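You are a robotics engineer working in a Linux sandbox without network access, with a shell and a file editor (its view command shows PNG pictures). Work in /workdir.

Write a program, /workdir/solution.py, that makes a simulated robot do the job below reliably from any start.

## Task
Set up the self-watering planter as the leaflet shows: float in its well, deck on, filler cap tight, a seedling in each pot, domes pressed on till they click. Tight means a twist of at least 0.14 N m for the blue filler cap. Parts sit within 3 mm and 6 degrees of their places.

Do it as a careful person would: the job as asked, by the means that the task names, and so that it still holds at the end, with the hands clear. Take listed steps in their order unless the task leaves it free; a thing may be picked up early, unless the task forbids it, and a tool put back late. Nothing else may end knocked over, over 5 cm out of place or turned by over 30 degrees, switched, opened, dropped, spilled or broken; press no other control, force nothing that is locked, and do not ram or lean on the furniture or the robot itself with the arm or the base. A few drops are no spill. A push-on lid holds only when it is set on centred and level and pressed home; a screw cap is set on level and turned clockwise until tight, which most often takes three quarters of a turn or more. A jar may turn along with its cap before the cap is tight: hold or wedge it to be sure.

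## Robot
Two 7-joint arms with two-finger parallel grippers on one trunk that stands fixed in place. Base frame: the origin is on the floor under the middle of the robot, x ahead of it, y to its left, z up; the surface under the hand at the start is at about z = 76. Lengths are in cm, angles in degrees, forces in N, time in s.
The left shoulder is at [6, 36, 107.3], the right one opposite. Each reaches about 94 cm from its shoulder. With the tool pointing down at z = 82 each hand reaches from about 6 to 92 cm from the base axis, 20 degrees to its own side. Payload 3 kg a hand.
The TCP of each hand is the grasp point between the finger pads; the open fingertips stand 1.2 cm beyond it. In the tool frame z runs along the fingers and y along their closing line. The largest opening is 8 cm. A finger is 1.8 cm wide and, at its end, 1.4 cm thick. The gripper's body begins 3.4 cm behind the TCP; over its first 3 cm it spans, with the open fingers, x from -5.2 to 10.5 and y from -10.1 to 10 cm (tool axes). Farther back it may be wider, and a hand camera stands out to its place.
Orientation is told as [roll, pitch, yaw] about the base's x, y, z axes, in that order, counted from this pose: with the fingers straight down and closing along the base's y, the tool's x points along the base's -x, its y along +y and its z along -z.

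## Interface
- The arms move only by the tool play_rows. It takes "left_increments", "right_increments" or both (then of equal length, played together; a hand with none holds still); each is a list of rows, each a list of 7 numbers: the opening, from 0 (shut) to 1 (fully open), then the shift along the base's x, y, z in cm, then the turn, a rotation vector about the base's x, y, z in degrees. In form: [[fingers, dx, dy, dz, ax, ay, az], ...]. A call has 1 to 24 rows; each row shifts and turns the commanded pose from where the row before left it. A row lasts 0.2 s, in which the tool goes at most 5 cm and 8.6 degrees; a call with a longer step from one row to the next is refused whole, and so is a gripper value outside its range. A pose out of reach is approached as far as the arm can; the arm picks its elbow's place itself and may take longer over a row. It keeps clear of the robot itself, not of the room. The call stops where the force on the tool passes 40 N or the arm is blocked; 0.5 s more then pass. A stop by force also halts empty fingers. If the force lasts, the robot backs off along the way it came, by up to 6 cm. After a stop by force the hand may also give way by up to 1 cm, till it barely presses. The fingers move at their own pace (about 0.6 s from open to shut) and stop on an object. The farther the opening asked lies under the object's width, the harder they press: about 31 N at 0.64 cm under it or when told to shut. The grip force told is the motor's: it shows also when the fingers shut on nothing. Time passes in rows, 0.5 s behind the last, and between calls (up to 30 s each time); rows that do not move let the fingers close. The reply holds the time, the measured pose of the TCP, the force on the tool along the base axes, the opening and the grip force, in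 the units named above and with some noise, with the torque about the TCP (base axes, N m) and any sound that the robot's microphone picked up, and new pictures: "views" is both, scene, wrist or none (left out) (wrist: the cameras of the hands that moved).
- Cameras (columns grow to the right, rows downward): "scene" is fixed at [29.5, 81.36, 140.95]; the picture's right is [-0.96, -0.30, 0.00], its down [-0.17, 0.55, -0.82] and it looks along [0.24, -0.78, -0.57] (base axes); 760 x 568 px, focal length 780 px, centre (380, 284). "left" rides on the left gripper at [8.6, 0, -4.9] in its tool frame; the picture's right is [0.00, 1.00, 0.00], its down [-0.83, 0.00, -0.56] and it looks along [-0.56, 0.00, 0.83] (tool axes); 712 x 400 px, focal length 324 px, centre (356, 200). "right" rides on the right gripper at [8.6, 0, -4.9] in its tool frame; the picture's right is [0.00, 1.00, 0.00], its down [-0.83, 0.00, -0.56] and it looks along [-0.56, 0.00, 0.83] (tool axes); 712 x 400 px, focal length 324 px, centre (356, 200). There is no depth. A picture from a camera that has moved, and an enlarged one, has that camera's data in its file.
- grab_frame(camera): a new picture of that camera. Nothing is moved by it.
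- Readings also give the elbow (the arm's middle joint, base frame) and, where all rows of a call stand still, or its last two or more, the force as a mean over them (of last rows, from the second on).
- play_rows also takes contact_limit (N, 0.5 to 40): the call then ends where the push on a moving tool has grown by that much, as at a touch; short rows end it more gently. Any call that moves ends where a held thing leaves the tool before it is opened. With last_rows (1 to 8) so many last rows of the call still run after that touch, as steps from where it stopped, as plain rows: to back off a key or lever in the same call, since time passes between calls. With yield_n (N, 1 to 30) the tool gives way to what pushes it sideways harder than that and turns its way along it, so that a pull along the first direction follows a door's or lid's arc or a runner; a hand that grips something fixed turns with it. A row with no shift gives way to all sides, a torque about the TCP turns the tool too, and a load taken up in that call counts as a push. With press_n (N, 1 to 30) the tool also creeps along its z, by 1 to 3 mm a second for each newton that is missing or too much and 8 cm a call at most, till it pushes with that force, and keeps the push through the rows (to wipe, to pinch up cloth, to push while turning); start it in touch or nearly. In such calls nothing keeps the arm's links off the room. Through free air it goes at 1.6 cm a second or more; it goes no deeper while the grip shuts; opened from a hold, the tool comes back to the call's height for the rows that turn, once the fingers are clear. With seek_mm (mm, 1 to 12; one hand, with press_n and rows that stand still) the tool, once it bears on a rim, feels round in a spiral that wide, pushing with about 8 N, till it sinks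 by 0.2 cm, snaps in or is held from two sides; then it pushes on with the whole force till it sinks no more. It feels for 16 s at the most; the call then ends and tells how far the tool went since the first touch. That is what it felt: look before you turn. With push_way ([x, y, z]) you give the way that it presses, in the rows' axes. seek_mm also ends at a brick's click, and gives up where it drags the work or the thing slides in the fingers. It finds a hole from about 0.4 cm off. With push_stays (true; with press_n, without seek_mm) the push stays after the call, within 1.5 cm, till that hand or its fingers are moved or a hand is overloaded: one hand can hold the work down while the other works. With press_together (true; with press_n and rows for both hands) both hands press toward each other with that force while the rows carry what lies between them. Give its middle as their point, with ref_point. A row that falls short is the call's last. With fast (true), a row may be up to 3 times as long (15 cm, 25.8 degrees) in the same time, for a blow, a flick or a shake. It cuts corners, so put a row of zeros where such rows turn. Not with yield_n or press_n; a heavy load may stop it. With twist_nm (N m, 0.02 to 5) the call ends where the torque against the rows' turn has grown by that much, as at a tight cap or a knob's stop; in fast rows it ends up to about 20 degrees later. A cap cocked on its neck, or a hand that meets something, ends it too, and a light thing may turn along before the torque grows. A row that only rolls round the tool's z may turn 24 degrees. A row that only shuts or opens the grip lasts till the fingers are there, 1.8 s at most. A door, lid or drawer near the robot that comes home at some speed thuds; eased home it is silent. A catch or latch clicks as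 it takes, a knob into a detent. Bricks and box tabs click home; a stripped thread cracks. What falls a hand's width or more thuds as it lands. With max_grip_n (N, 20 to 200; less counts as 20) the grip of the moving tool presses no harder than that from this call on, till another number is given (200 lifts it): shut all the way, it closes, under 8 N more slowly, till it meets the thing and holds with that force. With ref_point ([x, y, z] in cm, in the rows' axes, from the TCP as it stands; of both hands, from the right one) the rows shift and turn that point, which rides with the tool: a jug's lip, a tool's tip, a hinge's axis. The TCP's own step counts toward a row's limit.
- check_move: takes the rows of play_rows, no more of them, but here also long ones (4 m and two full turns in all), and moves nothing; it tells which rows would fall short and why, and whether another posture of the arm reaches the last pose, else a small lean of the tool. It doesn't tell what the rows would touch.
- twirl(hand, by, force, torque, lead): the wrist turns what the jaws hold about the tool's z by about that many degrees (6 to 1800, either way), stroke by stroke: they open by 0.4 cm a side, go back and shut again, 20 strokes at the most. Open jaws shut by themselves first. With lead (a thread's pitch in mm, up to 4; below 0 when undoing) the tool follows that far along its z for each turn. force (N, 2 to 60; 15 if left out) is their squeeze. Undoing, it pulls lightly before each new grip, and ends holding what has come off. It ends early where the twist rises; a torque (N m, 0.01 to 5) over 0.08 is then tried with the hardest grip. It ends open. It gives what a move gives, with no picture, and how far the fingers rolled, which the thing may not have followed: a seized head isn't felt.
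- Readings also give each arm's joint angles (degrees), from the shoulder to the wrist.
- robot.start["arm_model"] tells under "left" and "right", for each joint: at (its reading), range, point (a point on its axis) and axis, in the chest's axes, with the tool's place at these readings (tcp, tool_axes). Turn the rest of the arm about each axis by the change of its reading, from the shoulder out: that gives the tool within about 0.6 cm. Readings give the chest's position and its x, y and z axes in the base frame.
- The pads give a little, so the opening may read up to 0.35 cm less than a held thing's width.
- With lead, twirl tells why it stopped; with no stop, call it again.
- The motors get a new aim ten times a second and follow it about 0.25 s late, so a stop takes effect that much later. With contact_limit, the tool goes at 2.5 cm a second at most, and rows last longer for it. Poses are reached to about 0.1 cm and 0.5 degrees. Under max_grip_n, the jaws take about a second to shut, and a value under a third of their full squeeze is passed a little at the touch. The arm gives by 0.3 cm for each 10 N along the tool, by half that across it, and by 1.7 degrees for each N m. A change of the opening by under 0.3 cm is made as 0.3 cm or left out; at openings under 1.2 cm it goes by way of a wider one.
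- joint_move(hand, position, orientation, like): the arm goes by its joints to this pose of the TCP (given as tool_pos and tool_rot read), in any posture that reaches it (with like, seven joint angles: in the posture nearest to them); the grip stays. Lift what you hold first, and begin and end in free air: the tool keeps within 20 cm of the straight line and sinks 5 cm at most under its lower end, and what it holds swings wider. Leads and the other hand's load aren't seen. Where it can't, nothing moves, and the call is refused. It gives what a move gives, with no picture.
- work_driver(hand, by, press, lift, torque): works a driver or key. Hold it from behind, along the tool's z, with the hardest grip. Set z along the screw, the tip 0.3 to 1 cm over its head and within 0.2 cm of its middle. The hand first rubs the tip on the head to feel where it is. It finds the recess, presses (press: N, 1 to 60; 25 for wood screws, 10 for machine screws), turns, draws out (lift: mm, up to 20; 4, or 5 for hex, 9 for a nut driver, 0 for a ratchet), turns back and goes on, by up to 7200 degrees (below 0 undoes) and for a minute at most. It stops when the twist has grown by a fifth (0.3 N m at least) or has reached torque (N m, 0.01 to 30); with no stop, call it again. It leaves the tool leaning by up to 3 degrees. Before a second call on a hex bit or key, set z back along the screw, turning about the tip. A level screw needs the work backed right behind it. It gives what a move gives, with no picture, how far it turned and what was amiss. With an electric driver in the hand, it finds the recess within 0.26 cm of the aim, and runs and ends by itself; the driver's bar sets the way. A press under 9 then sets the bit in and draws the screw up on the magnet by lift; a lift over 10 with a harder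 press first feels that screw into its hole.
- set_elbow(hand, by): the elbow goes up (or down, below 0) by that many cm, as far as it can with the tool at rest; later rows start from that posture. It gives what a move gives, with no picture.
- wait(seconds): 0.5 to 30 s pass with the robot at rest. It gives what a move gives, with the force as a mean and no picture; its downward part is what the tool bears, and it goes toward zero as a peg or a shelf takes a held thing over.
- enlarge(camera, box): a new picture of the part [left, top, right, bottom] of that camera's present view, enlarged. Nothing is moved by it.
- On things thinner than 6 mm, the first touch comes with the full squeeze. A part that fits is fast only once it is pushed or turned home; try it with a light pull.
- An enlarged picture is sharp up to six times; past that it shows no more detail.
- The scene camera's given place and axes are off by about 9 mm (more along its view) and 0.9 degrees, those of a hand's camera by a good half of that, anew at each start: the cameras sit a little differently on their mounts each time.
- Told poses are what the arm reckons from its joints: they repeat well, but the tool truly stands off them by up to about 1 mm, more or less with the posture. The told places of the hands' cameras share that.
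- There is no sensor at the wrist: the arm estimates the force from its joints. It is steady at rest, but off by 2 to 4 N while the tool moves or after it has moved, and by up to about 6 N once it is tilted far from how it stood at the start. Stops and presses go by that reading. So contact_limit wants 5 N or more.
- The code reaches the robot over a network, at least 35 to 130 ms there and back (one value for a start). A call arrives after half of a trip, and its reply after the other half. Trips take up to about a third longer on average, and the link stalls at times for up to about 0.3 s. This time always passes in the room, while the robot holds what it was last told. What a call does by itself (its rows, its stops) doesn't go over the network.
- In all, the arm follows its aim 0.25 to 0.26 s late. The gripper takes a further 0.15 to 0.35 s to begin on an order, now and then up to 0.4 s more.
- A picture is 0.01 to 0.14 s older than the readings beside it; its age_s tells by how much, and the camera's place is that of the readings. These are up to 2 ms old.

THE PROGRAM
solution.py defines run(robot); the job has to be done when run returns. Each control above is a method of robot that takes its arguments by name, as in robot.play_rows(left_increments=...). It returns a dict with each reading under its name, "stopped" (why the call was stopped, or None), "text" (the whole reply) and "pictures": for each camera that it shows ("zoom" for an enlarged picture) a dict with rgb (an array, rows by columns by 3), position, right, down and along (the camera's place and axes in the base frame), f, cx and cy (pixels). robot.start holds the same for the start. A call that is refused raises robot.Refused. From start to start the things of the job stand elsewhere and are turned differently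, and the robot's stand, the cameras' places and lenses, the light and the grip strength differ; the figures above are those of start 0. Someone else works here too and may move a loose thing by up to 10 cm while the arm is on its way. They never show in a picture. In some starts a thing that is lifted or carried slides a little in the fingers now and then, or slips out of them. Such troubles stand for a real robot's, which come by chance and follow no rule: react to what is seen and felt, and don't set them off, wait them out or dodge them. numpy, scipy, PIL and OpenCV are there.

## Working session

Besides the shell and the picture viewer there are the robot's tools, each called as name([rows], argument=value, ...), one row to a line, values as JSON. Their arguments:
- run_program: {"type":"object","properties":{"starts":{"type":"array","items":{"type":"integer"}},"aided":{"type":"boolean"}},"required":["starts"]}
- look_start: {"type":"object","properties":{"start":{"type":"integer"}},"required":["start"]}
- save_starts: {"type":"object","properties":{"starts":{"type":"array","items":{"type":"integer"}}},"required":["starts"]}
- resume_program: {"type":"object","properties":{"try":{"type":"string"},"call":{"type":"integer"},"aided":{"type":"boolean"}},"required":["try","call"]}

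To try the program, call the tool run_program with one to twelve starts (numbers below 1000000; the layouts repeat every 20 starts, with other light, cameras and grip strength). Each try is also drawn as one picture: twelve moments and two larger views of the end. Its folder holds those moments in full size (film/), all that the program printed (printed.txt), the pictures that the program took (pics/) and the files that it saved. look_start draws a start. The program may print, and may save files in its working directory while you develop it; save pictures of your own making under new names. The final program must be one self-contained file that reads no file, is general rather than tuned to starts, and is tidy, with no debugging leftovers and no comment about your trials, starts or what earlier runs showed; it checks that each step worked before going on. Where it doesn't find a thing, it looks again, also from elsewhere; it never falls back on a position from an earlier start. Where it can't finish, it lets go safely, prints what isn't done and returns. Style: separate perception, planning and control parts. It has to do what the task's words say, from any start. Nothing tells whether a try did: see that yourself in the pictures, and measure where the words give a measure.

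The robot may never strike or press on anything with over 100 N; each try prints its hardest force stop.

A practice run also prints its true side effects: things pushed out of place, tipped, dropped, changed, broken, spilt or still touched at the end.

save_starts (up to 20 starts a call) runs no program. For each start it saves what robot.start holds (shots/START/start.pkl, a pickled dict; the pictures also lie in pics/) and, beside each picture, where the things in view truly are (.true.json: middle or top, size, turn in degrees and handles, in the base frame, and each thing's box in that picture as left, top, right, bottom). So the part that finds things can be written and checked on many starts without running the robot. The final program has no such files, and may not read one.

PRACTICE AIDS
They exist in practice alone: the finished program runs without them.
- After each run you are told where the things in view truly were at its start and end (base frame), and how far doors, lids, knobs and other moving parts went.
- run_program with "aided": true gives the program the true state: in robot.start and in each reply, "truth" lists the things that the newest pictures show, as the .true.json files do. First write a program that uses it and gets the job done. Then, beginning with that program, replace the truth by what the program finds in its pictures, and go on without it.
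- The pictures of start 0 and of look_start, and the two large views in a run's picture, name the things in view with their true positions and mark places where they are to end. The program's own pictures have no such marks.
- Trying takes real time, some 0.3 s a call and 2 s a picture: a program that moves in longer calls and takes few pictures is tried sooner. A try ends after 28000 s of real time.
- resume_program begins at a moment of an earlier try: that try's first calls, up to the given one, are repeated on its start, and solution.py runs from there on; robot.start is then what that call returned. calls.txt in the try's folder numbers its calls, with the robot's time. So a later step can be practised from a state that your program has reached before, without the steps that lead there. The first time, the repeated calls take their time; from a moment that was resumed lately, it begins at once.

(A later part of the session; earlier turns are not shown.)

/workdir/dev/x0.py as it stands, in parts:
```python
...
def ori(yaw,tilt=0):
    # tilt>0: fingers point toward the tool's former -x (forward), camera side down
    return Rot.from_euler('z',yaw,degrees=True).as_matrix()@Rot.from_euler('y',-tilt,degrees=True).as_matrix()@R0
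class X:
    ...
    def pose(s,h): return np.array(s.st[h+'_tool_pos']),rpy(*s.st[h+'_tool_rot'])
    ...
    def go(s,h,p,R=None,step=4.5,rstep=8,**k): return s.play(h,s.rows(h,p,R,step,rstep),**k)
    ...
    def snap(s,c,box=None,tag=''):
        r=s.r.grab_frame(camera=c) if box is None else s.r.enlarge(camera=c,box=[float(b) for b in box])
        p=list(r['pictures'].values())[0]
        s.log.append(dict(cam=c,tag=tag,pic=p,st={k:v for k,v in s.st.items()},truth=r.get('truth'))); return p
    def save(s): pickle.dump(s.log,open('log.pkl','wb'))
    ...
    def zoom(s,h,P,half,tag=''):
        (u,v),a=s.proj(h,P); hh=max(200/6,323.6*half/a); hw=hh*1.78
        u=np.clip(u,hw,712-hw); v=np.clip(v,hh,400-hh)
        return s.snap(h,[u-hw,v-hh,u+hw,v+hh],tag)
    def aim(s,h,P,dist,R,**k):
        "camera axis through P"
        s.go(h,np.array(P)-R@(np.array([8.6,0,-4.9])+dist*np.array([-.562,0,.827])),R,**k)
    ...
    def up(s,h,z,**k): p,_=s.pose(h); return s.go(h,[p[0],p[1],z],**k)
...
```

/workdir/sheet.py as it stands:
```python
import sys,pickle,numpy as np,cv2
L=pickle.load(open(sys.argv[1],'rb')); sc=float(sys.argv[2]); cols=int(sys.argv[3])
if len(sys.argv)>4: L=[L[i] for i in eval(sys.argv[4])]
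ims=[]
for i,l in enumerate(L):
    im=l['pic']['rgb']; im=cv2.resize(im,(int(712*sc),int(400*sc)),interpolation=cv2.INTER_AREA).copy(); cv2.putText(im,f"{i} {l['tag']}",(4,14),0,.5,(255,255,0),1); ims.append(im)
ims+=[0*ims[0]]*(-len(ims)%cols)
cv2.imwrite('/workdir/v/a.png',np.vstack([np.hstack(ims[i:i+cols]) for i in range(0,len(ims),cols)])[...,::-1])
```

View /workdir/v/a.png

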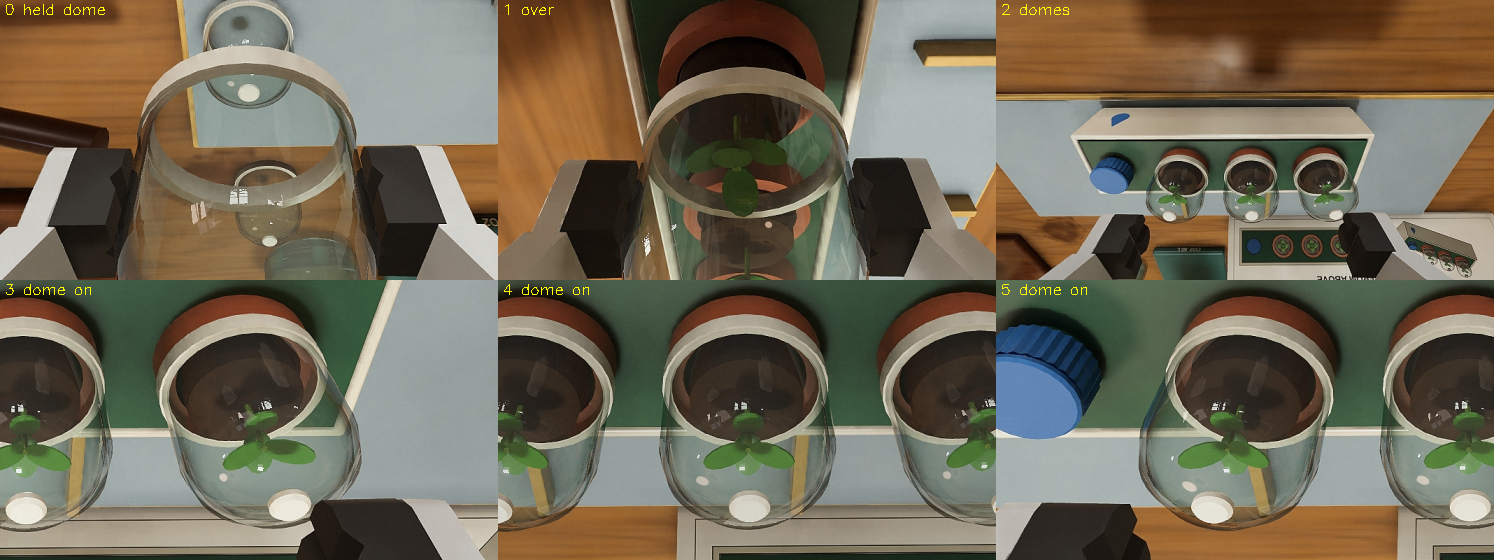

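```bash
cd /workdir
cat > dev/e9.py <<'E'
def run(robot):
    x=X(robot); h='right'
    x.go('left',[40,45,108])
    # probe the table with a tilted hand
    for yaw,tilt,op in [(90,0,0),(90,15,0),(90,25,0),(90,35,0),(90,45,0),(-90,-30,0),(-90,-45,0),(-90,-55,0),(-90,-65,0),(-90,-75,0),(-90,-85,0),(-90,-65,8)]:
        x.g[h]=op/8; P=[36,-5]
        x.go(h,[*P,92],ori(yaw,tilt)); x.go(h,[*P,82.5+(2 if tilt>30 or tilt<-70 else 0)],ori(yaw,tilt),step=2)
        r=x.go(h,[*P,76.5],step=.4,contact_limit=6)
        p,R=x.pose(h); print(yaw,tilt,op,'tcp height %.2f'%(p[2]-76),x.st[h+'_tool_rot'],x.st[h+'_joint angles'],(r['stopped'] or '')[:70])
        x.up(h,92)
    # look at the right hand from the left hand
    x.g[h]=.5; x.go(h,[45,-8,100],ori(0))
    for P,d,R in [([45,-8,108],45,ori(-90,55)),([45,-8,103],30,ori(-90,55))]:
        x.aim('left',P,d,R); x.snap('left',tag='hand'); x.zoom('left',P,14 if d>40 else 6,'hand')
    x.go(h,[45,-8,100],ori(90)); x.aim('left',[45,-8,106],42,ori(-90,55)); x.zoom('left',[45,-8,108],14,'hand90');x.zoom('left',[45,-8,102],5,'hand90')
    x.save()
E
cat dev/x0.py dev/e9.py | sed "s/print('stopped',r\['stopped'\]); //" > solution.py; sed -i "s/print('stopped',r\['stopped'\]); //" dev/x0.py
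```

```text
(no output)
```

run_program(starts=[18], aided=true)

```text
start 18: the program ran to its end; ended at 106 s after 60 calls; force stops 2, the hardest at 40 N; side effects: none; picture: runs/011_start18/film.png
truly, at the start (base frame, cm): white planter trough middle [66.3, 0.0, 80.0], turned -90.0 degrees; cork float middle [83.2, -31.1, 78.8], turned 111.0 degrees; green planter deck middle [77.3, 0.0, 79.3], turned -90.0 degrees; small clay pot middle [63.8, 29.6, 79.1], turned -168.0 degrees; basil seedling plug middle [56.9, 21.9, 77.6], turned -89.0 degrees; small clay pot middle [72.8, 25.9, 79.1], turned -91.0 degrees; basil seedling plug middle [71.5, 19.0, 80.4], turned -90.0 degrees; small clay pot middle [78.7, 26.2, 79.1], turned -90.0 degrees; basil seedling plug middle [78.7, 19.0, 80.4], turned -90.0 degrees; clear dome middle [65.1, -21.0, 79.4], turned -5.0 degrees; clear dome middle [74.0, -19.7, 79.4], turned 94.0 degrees; clear dome middle [83.3, -23.9, 79.0], turned -148.0 degrees; blue filler cap middle [86.0, -17.8, 76.7], turned 176.0 degrees; coffee pot middle [72.0, -41.3, 80.5], turned 90.0 degrees; potting work board middle [71.5, 0.0, 77.1], turned -90.0 degrees; planter leaflet middle [91.4, 20.6, 89.3], turned -90.0 degrees
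truly, at the end (base frame, cm): white planter trough middle [66.3, 0.0, 80.0], turned -90.0 degrees; cork float middle [83.2, -31.1, 78.8], turned 111.0 degrees; green planter deck middle [77.3, 0.0, 79.3], turned -90.0 degrees; small clay pot middle [63.8, 29.6, 79.1], turned -168.0 degrees; basil seedling plug middle [56.9, 21.9, 77.6], turned -89.0 degrees; small clay pot middle [72.8, 25.9, 79.1], turned -91.0 degrees; basil seedling plug middle [71.5, 19.0, 80.4], turned -90.0 degrees; small clay pot middle [78.7, 26.2, 79.1], turned -90.0 degrees; basil seedling plug middle [78.7, 19.0, 80.4], turned -90.0 degrees; clear dome middle [65.1, -21.0, 79.4], turned -5.0 degrees; clear dome middle [74.0, -19.7, 79.4], turned 94.0 degrees; clear dome middle [83.3, -23.9, 79.0], turned -148.0 degrees; blue filler cap middle [86.0, -17.8, 76.7], turned 176.0 degrees; potting work board middle [71.5, 0.0, 77.1], turned -90.0 degrees
truly, parts that move: soda stand head slides from 0 (shut) to 150 (open) mm: 0 at the start, 0 to 0 on the way, 0 at the end; lighter trigger slides from 0 (shut) to 3 (open) mm: -0 at the start, -0 to -0 on the way, -0 at the end
90 0 0 tcp height 1.28 [0.1, 0.1, 90.0] [33.6, 20.8, 9.2, 148.0, -15.6, 12.0, -32.5] stopped in row 15 (right hand): the force on the tool passed its limit
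90 15 0 tcp height 1.42 [0.4, -14.8, 89.9] [14.2, 24.5, 32.0, 151.6, 31.1, -3.1, -78.4] stopped in row 15 (right hand): the force on the tool changed by as mu
90 25 0 tcp height 1.49 [0.6, -24.8, 89.8] [16.2, 25.3, 32.6, 141.7, 99.6, 4.7, -144.8] stopped in row 14 (right hand): the force on the tool changed by as mu
90 35 0 tcp height 1.50 [0.1, -34.7, 89.7] [19.4, 23.0, 24.1, 142.8, 113.2, 18.2, -160.6] stopped in row 19 (right hand): the force on the tool changed by as mu
90 45 0 tcp height 3.17 [0.1, -44.4, 89.6] [16.9, 19.6, 22.0, 146.6, 114.9, 30.3, -164.8] stopped in row 16 (right hand): the force on the tool changed by as mu
-90 -30 0 tcp height 1.49 [0.1, 30.3, -90.1] [21.5, 23.2, 24.5, 142.1, 110.1, 13.1, 24.3] stopped in row 15 (right hand): the force on the tool changed by as mu
-90 -45 0 tcp height 1.46 [-0.5, 44.9, -90.6] [17.9, 22.8, 20.1, 145.2, 116.2, 31.4, 12.3] stopped in row 15 (right hand): the force on the tool changed by as mu
-90 -55 0 tcp height 1.64 [-0.2, 54.7, -90.1] [15.0, 24.3, 17.7, 147.0, 116.0, 43.7, 7.0] stopped in row 14 (right hand): the force on the tool changed by as mu
-90 -65 0 tcp height 2.80 [-0.4, 64.9, -90.3] [12.2, 25.5, 15.5, 148.5, 113.7, 56.1, 4.1] stopped in row 11 (right hand): the force on the tool changed by as mu
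-90 -75 0 tcp height 3.84 [-0.3, 74.8, -90.1] [9.4, 28.4, 13.5, 148.6, 110.5, 67.5, 1.4] stopped in row 14 (right hand): the force on the tool changed by as mu
-90 -85 0 tcp height 4.78 [-0.4, 85.0, -90.6] [6.7, 32.9, 12.3, 147.7, 107.5, 78.7, -1.9] stopped in row 11 (right hand): the force on the tool changed by as mu
-90 -65 8 tcp height 2.76 [-0.4, 64.7, -90.6] [10.5, 25.6, 17.1, 148.5, 113.8, 55.2, 3.9] stopped in row 11 (right hand): the force on the tool changed by as mu
```

```bash
cd /workdir; R=$(ls -d runs/* | tail -1); python3 sheet.py $R/log.pkl 1 2 "[1,3,4,5]"
```

```text
(no output)
```

View /workdir/v/a.png

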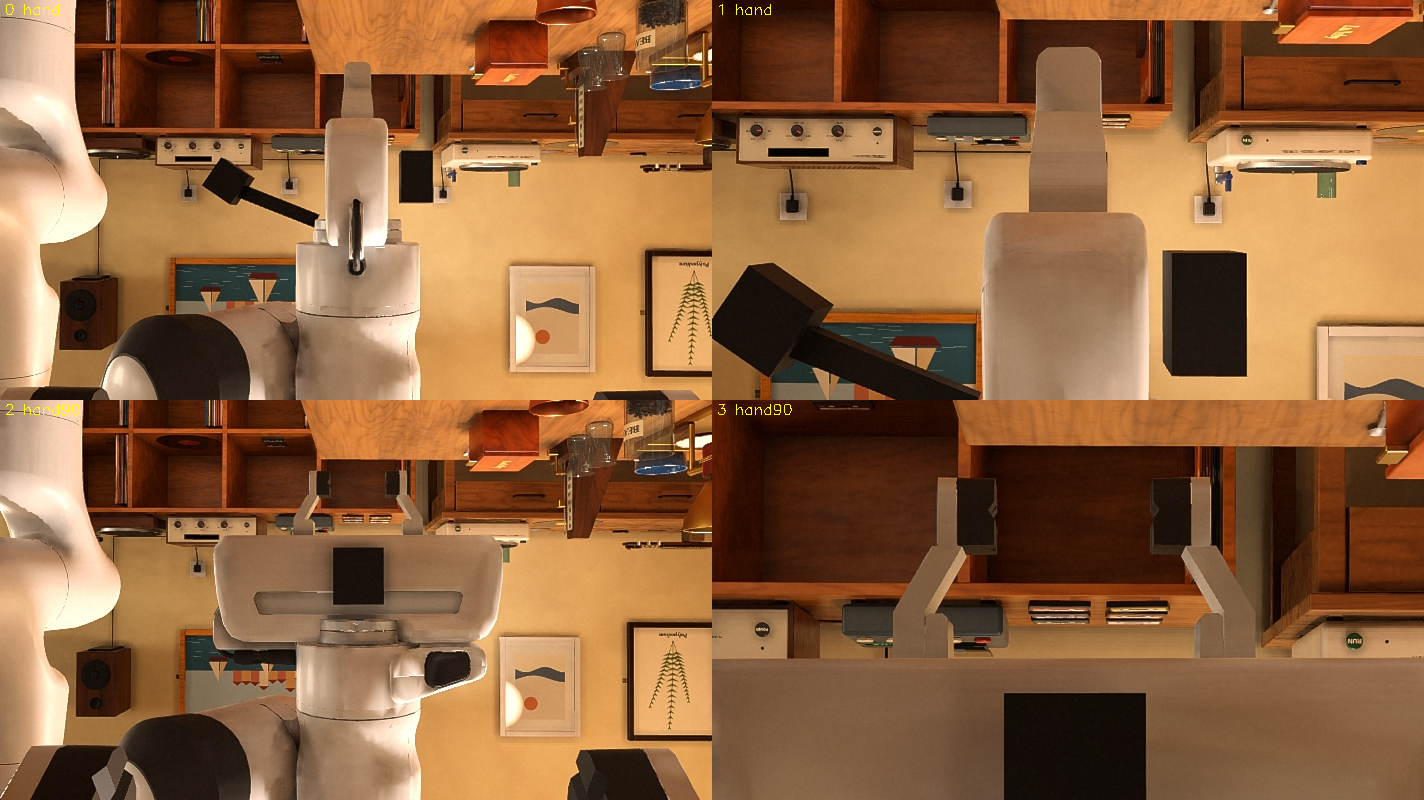

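```bash
cd /workdir; df -h . | tail -1
mkdir -p src; cat > src/00_geometry.py <<'E'
"""Set up the self-watering planter: float, deck, filler cap, pots, seedlings, domes.

Parts of this file, in order: geometry, part models, perception, planning, control, the job.
Lengths are in cm, angles in degrees, forces in N, all in the robot's base frame unless said otherwise.
"""
import itertools

import cv2
import numpy as np
from scipy import ndimage
from scipy.spatial.transform import Rotation

# ======================================================================================================
# Geometry
# ======================================================================================================

EX, EY, EZ = np.eye(3)
TOOL_DOWN = np.diag([-1.0, 1.0, -1.0])
HANDS = ("left", "right")
SIDE = {"left": 1, "right": -1}


def norm(v, axis=-1):
    return np.linalg.norm(v, axis=axis)


def unit(v):
    v = np.asarray(v, float)
    return v / np.maximum(norm(v), 1e-9)[..., None]


def wrap(angle):
    return (angle + 180.0) % 360.0 - 180.0


def turn(vector):
    """Rotation matrix (or matrices) of a rotation vector in degrees."""
    return Rotation.from_rotvec(np.array(vector, float), degrees=True).as_matrix()


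def turn_vector(matrix):
    return Rotation.from_matrix(matrix).as_rotvec(degrees=True)


def angle_between(a, b):
    return np.degrees(np.arccos(np.clip(np.sum(unit(a) * unit(b), axis=-1), -1, 1)))


def swing(a, b):
    """The shortest rotation vector that takes direction a to direction b."""
    axis = np.cross(a, b) + 1e-9 * EX
    return unit(axis) * angle_between(a, b)[..., None]


def tool_rotation(yaw, lean=0.0):
    """Tool pointing down, turned by yaw; a positive lean lowers the camera's side."""
    return turn(yaw * EZ) @ turn(-lean * EY) @ TOOL_DOWN


def grid(*axes):
    return np.stack(np.meshgrid(*axes, indexing="ij"), axis=-1).reshape(-1, len(axes)).astype(float)


def span(half, step):
    """Evenly spaced values around zero."""
    n = int(round(half / step))
    return np.arange(-n, n + 1) * step


def box_distance(points, low, high):
    d = np.maximum(np.asarray(low, np.float32) - points, points - np.asarray(high, np.float32))
    return norm(np.maximum(d, 0)) + np.minimum(d.max(axis=-1), 0)


class Pose:
    """A place p and a rotation R, whose columns are the frame's axes."""

    def __init__(self, p=(0, 0, 0), R=None):
        self.p = np.array(p, float)
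        self.R = np.eye(3) if R is None else np.array(R, float)

    def __matmul__(self, other):
        return Pose(self.p + self.R @ other.p, self.R @ other.R)

    def inverse(self):
        return Pose(-self.R.T @ self.p, self.R.T)

    def to_world(self, points):
        return np.asarray(points) @ self.R.T + self.p

    def to_local(self, points):
        return (np.asarray(points) - self.p) @ self.R

    def shifted(self, by):
        return Pose(self.p + by, self.R)

    def at_height(self, z):
        return Pose([self.p[0], self.p[1], z], self.R)

    @property
    def axis(self):
        return self.R[:, 2]

    @property
    def tilt(self):
        return float(angle_between(self.axis, EZ))

    @property
    def yaw(self):
        return float(np.degrees(np.arctan2(self.R[1, 0], self.R[0, 0])))


class Trouble(Exception):
    """A step went wrong in a way that a new look and a new try may mend."""


E
cat > src/40_kinematics.py <<'E'
# ======================================================================================================
# Planning: the arm's reach
# ======================================================================================================

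class Kinematics:
    """One arm's joints, from the model that the robot tells. Works on many poses at once."""

    def __init__(self, hand, start):
        model = start["arm_model"][hand]
        chest = Pose(start["chest position"], np.array(start["chest axes"]).T)
        self.side = SIDE[hand]
        self.rest = np.array(model["at"])
        self.limits = np.array(model["range"])
        self.points = chest.to_world(model["point"])
        self.axes = unit(np.array(model["axis"]) @ chest.R.T)
        self.tool = chest @ Pose(model["tcp"], Rotation.from_matrix(np.array(model["tool_axes"]).T).as_matrix())

    def forward(self, q):
        """TCP places and rotations, and the joints' points and axes, for joint angles (n, 7)."""
        R, t = np.tile(np.eye(3), (len(q), 1, 1)), np.zeros((len(q), 3))
        points, axes = [], []
        for j in range(7):
            points.append(R @ self.points[j] + t)
            axes.append(R @ self.axes[j])
            R = R @ turn((q[:, j:j + 1] - self.rest[j]) * self.axes[j])
            t = points[-1] - R @ self.points[j]
        return R @ self.tool.p + t, R @ self.tool.R, np.stack(points, 1), np.stack(axes, 1)

    def coordinates(self, p, R):
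        """Tool poses as rows of place, swing from straight down, and yaw counted within the wrist's range."""
        lean = swing(-EZ, R[..., 2])
        level = turn(-lean) @ R
        yaw = np.degrees(np.arctan2(-level[..., 1, 0], -level[..., 0, 0]))
        out = p - self.points[0]
        middle = np.degrees(np.arctan2(out[..., 1], out[..., 0])) + self.side * self.limits[6].mean()
        return np.concatenate([p, lean, (middle + wrap(yaw - middle))[..., None]], axis=-1)

    @staticmethod
    def poses(coordinates):
        return coordinates[..., :3], turn(coordinates[..., 3:6]) @ turn(coordinates[..., 6:] * EZ) @ TOOL_DOWN

    def solve(self, p, R):
        """Joint angles for tool poses, followed from the rest posture, and the degrees left to the nearest limit."""
        q = np.tile(self.rest, (len(p), 1))
        first, last = self.coordinates(self.tool.p, self.tool.R), self.coordinates(p, R)
        for share in np.r_[np.linspace(0, 1, 15)[1:], np.ones(5)]:
            aim_p, aim_R = self.poses(first + share * (last - first))
            now_p, now_R, points, axes = self.forward(q)
            miss = np.c_[(aim_p - now_p) / 30, np.radians(turn_vector(aim_R @ now_R.transpose(0, 2, 1)))]
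            J = np.concatenate([np.cross(axes, now_p[:, None] - points) / 30, axes], axis=2)
            step = J @ np.linalg.solve(J.transpose(0, 2, 1) @ J + 2e-3 * np.eye(6), miss[..., None])
            q = q + np.degrees(np.clip(step[..., 0], -0.6, 0.6))
        room = np.minimum(q - self.limits[:, 0], self.limits[:, 1] - q).min(axis=1)
        room = np.minimum.reduce([room, q[:, 3] - 38, 125 - abs(q[:, 4]), q[:, 5] + 5])
        return q, np.where(norm(miss) < 0.01, room, -90.0)

    def reaches(self, pose, room=4.0):
        return self.solve(pose.p[None], pose.R[None])[1][0] > room

    def between(self, a, b, step, turn_step):
        """The tool poses after a, up to b, no farther apart than the given steps."""
        first, last = self.coordinates(a.p, a.R), self.coordinates(b.p, b.R)
        change = last - first
        turning = norm([norm(change[3:6]), change[6]]) * (1 + 0.2 * (norm(change[3:6]) > 5))
        n = int(np.ceil(max(norm(change[:3]) / step, turning / turn_step, 1)))
        return [Pose(p, R) for p, R in zip(*self.poses(first + np.linspace(0, 1, n + 1)[1:, None] * change))]


E
cat > dev/collect.py <<'E'
import pickle
class Hand:
    def __init__(s,robot,h):
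        s.r=robot;s.h=h;s.k=Kinematics(h,robot.start);s.upd(robot.start);s.g=1
    def upd(s,r):
        s.last=r;s.pose=Pose(r[s.h+'_tool_pos'],Rotation.from_euler('xyz',r[s.h+'_tool_rot'],degrees=True).as_matrix()@TOOL_DOWN)
    def go(s,b):
        P=[s.pose]+s.k.between(s.pose,b,4.5,8)
        rows=[[s.g,*map(float,b.p-a.p),*map(float,turn_vector(b.R@a.R.T))] for a,b in zip(P,P[1:])]
        rows+=[[s.g,0,0,0,0,0,0]]
        for i in range(0,len(rows),24): s.upd(s.r.play_rows(**{s.h+'_increments':rows[i:i+24]}))
        q,room=s.k.solve(b.p[None],b.R[None])
        e=norm(s.pose.p-b.p); dq=abs(q[0]-s.last[s.h+'_joint angles']).max()
        if e>.3 or dq>25 or s.last['stopped']: print('MISS',s.h,b.p.round(1),round(e,2),q[0].round(),room.round(),s.last[s.h+'_joint angles'],s.last['stopped'])
    def aim(s,P,yaw,lean,d):
        R=tool_rotation(yaw,lean);b=Pose(np.array(P)-R@(np.array([8.6,0,-4.9])+d*np.array([-.562,0,.827])),R)
        for i in range(30):
            if s.k.reaches(b): break
            b=b.shifted(-1.5*unit((b.p-s.k.points[0])*[1,1,0]))
        s.go(b)
    def snap(s,log,tag,P=None,half=None):
        if P is None: r=s.r.grab_frame(camera=s.h)
        else:
            q=s.pose.to_local(P)-[8.6,0,-4.9];a=q@[-.562,0,.827];u,v=356+323.6*q[1]/a,200+323.6*(q@[-.827,0,-.562])/a
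            hh=np.clip(323.6*half/a,200/6,199);hw=hh*1.78;u=np.clip(u,hw,712-hw);v=np.clip(v,hh,400-hh)
            r=s.r.enlarge(camera=s.h,box=[float(x) for x in(u-hw,v-hh,u+hw,v+hh)])
        p=list(r['pictures'].values())[0]
        log.append(dict(cam=s.h,tag=tag,pic=p,tool=(s.pose.p,s.pose.R),opening=s.last[s.h+'_opening'],truth=r.get('truth'),aim=P))
def run(robot):
    log=[];H={h:Hand(robot,h) for h in HANDS}
    seen=[t for t in robot.start['truth']]
    deck=[t for t in seen if 'deck' in t['name']][0]; B=np.array([deck['centre'][0]-5.8,deck['centre'][1],77])
    for h in HANDS: H[h].go(Pose([38,48*SIDE[h],108],TOOL_DOWN))
    for h in HANDS:
        a=H[h];s=SIDE[h]
        a.go(Pose([45,14*s,112],TOOL_DOWN));a.snap(log,'first')
        for x,y,yaw,lean,d in [(2,10,0,15,42),(3,12,45,-10,36),(3,10,0,-22,36),(3,8,-45,-5,36),(10,27,-55,-5,38),(8,30,0,-15,34),(-8,20,0,-20,34)]:
            a.aim(B+[x,y*s,0],yaw*s,lean,d);a.snap(log,'survey')
            if y<15: a.snap(log,'cal',B+[1,0,2],11)
        things={(t['name'],tuple(t['centre'])):t for l in log for t in l['truth'] if 'centre' in t}
        for t in things.values():
            if t['name'].split()[-1] in (('pot','plug') if s>0 else('dome','cap','float')) and 'coffee' not in t['name']:
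                for yaw,lean,d in [(15,-8,24),(-15,12,23)]:
                    a.aim(t['centre'],yaw,lean,d);a.snap(log,t['name'].split()[-1],t['centre'],4.6)
        a.go(Pose([38,48*s,108],TOOL_DOWN))
    pickle.dump(log,open('log.pkl','wb'))
E
cat src/00_geometry.py src/40_kinematics.py dev/collect.py > solution.py
```

```text
/dev/vda        252G  1.7G   80G   3% /
```

run_program(starts=[16], aided=true)

```text
start 16: the program ran to its end; ended at 93 s after 88 calls; force stops 0; side effects: none; picture: runs/012_start16/film.png
truly, at the start (base frame, cm): white planter trough middle [60.8, 2.8, 79.9], turned -127.0 degrees; cork float middle [83.6, -27.0, 78.8], turned -9.0 degrees; green planter deck middle [77.3, 5.0, 79.3], turned -90.0 degrees; small clay pot middle [65.9, 38.0, 78.0], turned 4.0 degrees; basil seedling plug middle [56.4, 24.0, 77.6], turned -112.0 degrees; small clay pot middle [72.7, 27.8, 79.1], turned -86.0 degrees; basil seedling plug middle [69.6, 21.2, 80.4], turned 0.0 degrees; small clay pot middle [77.1, 38.7, 78.0], turned 1.0 degrees; basil seedling plug middle [78.7, 24.0, 80.4], turned -90.0 degrees; clear dome middle [54.7, -21.5, 78.3], turned 165.0 degrees; clear dome middle [78.1, -17.6, 79.4], turned -115.0 degrees; clear dome middle [86.5, -16.4, 78.3], turned 99.0 degrees; blue filler cap middle [67.0, -13.8, 77.8], turned -90.0 degrees; coffee pot middle [72.0, -36.3, 80.5], turned 90.0 degrees; planter leaflet middle [91.4, 25.6, 89.3], turned -90.0 degrees; potting work board middle [71.5, 5.0, 77.1], turned -90.0 degrees
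truly, at the end (base frame, cm): white planter trough middle [60.8, 2.8, 79.9], turned -127.0 degrees; cork float middle [83.6, -27.0, 78.8], turned -9.0 degrees; green planter deck middle [77.3, 5.0, 79.3], turned -90.0 degrees; small clay pot middle [65.9, 38.0, 78.0], turned 4.0 degrees; basil seedling plug middle [56.4, 24.0, 77.6], turned -112.0 degrees; small clay pot middle [72.7, 27.8, 79.1], turned -86.0 degrees; basil seedling plug middle [69.6, 21.2, 80.4], turned 0.0 degrees; small clay pot middle [77.1, 38.7, 78.0], turned 1.0 degrees; basil seedling plug middle [78.7, 24.0, 80.4], turned -90.0 degrees; clear dome middle [54.7, -21.5, 78.3], turned 165.0 degrees; clear dome middle [78.1, -17.6, 79.4], turned -115.0 degrees; clear dome middle [86.5, -16.4, 78.3], turned 99.0 degrees; blue filler cap middle [67.0, -13.8, 77.8], turned -90.0 degrees
truly, parts that move: soda stand head slides from 0 (shut) to 150 (open) mm: 0 at the start, 0 to 0 on the way, 0 at the end; coffee mill crank turns from 0 (shut) to 360 (open) degrees: 0 at the start, 0 to 0 on the way, 0 at the end
```

```bash
cd /workdir; R=$(ls -d runs/* | tail -1); python3 sheet.py $R/log.pkl .55 4 "[i for i,l in enumerate(L) if l['tag'] in ('first','survey')]+[i for i,l in enumerate(L) if l['tag'] in ('dome','pot')][::2][:8]"; du -sh $R
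```

```text
61M	runs/012_start16
```

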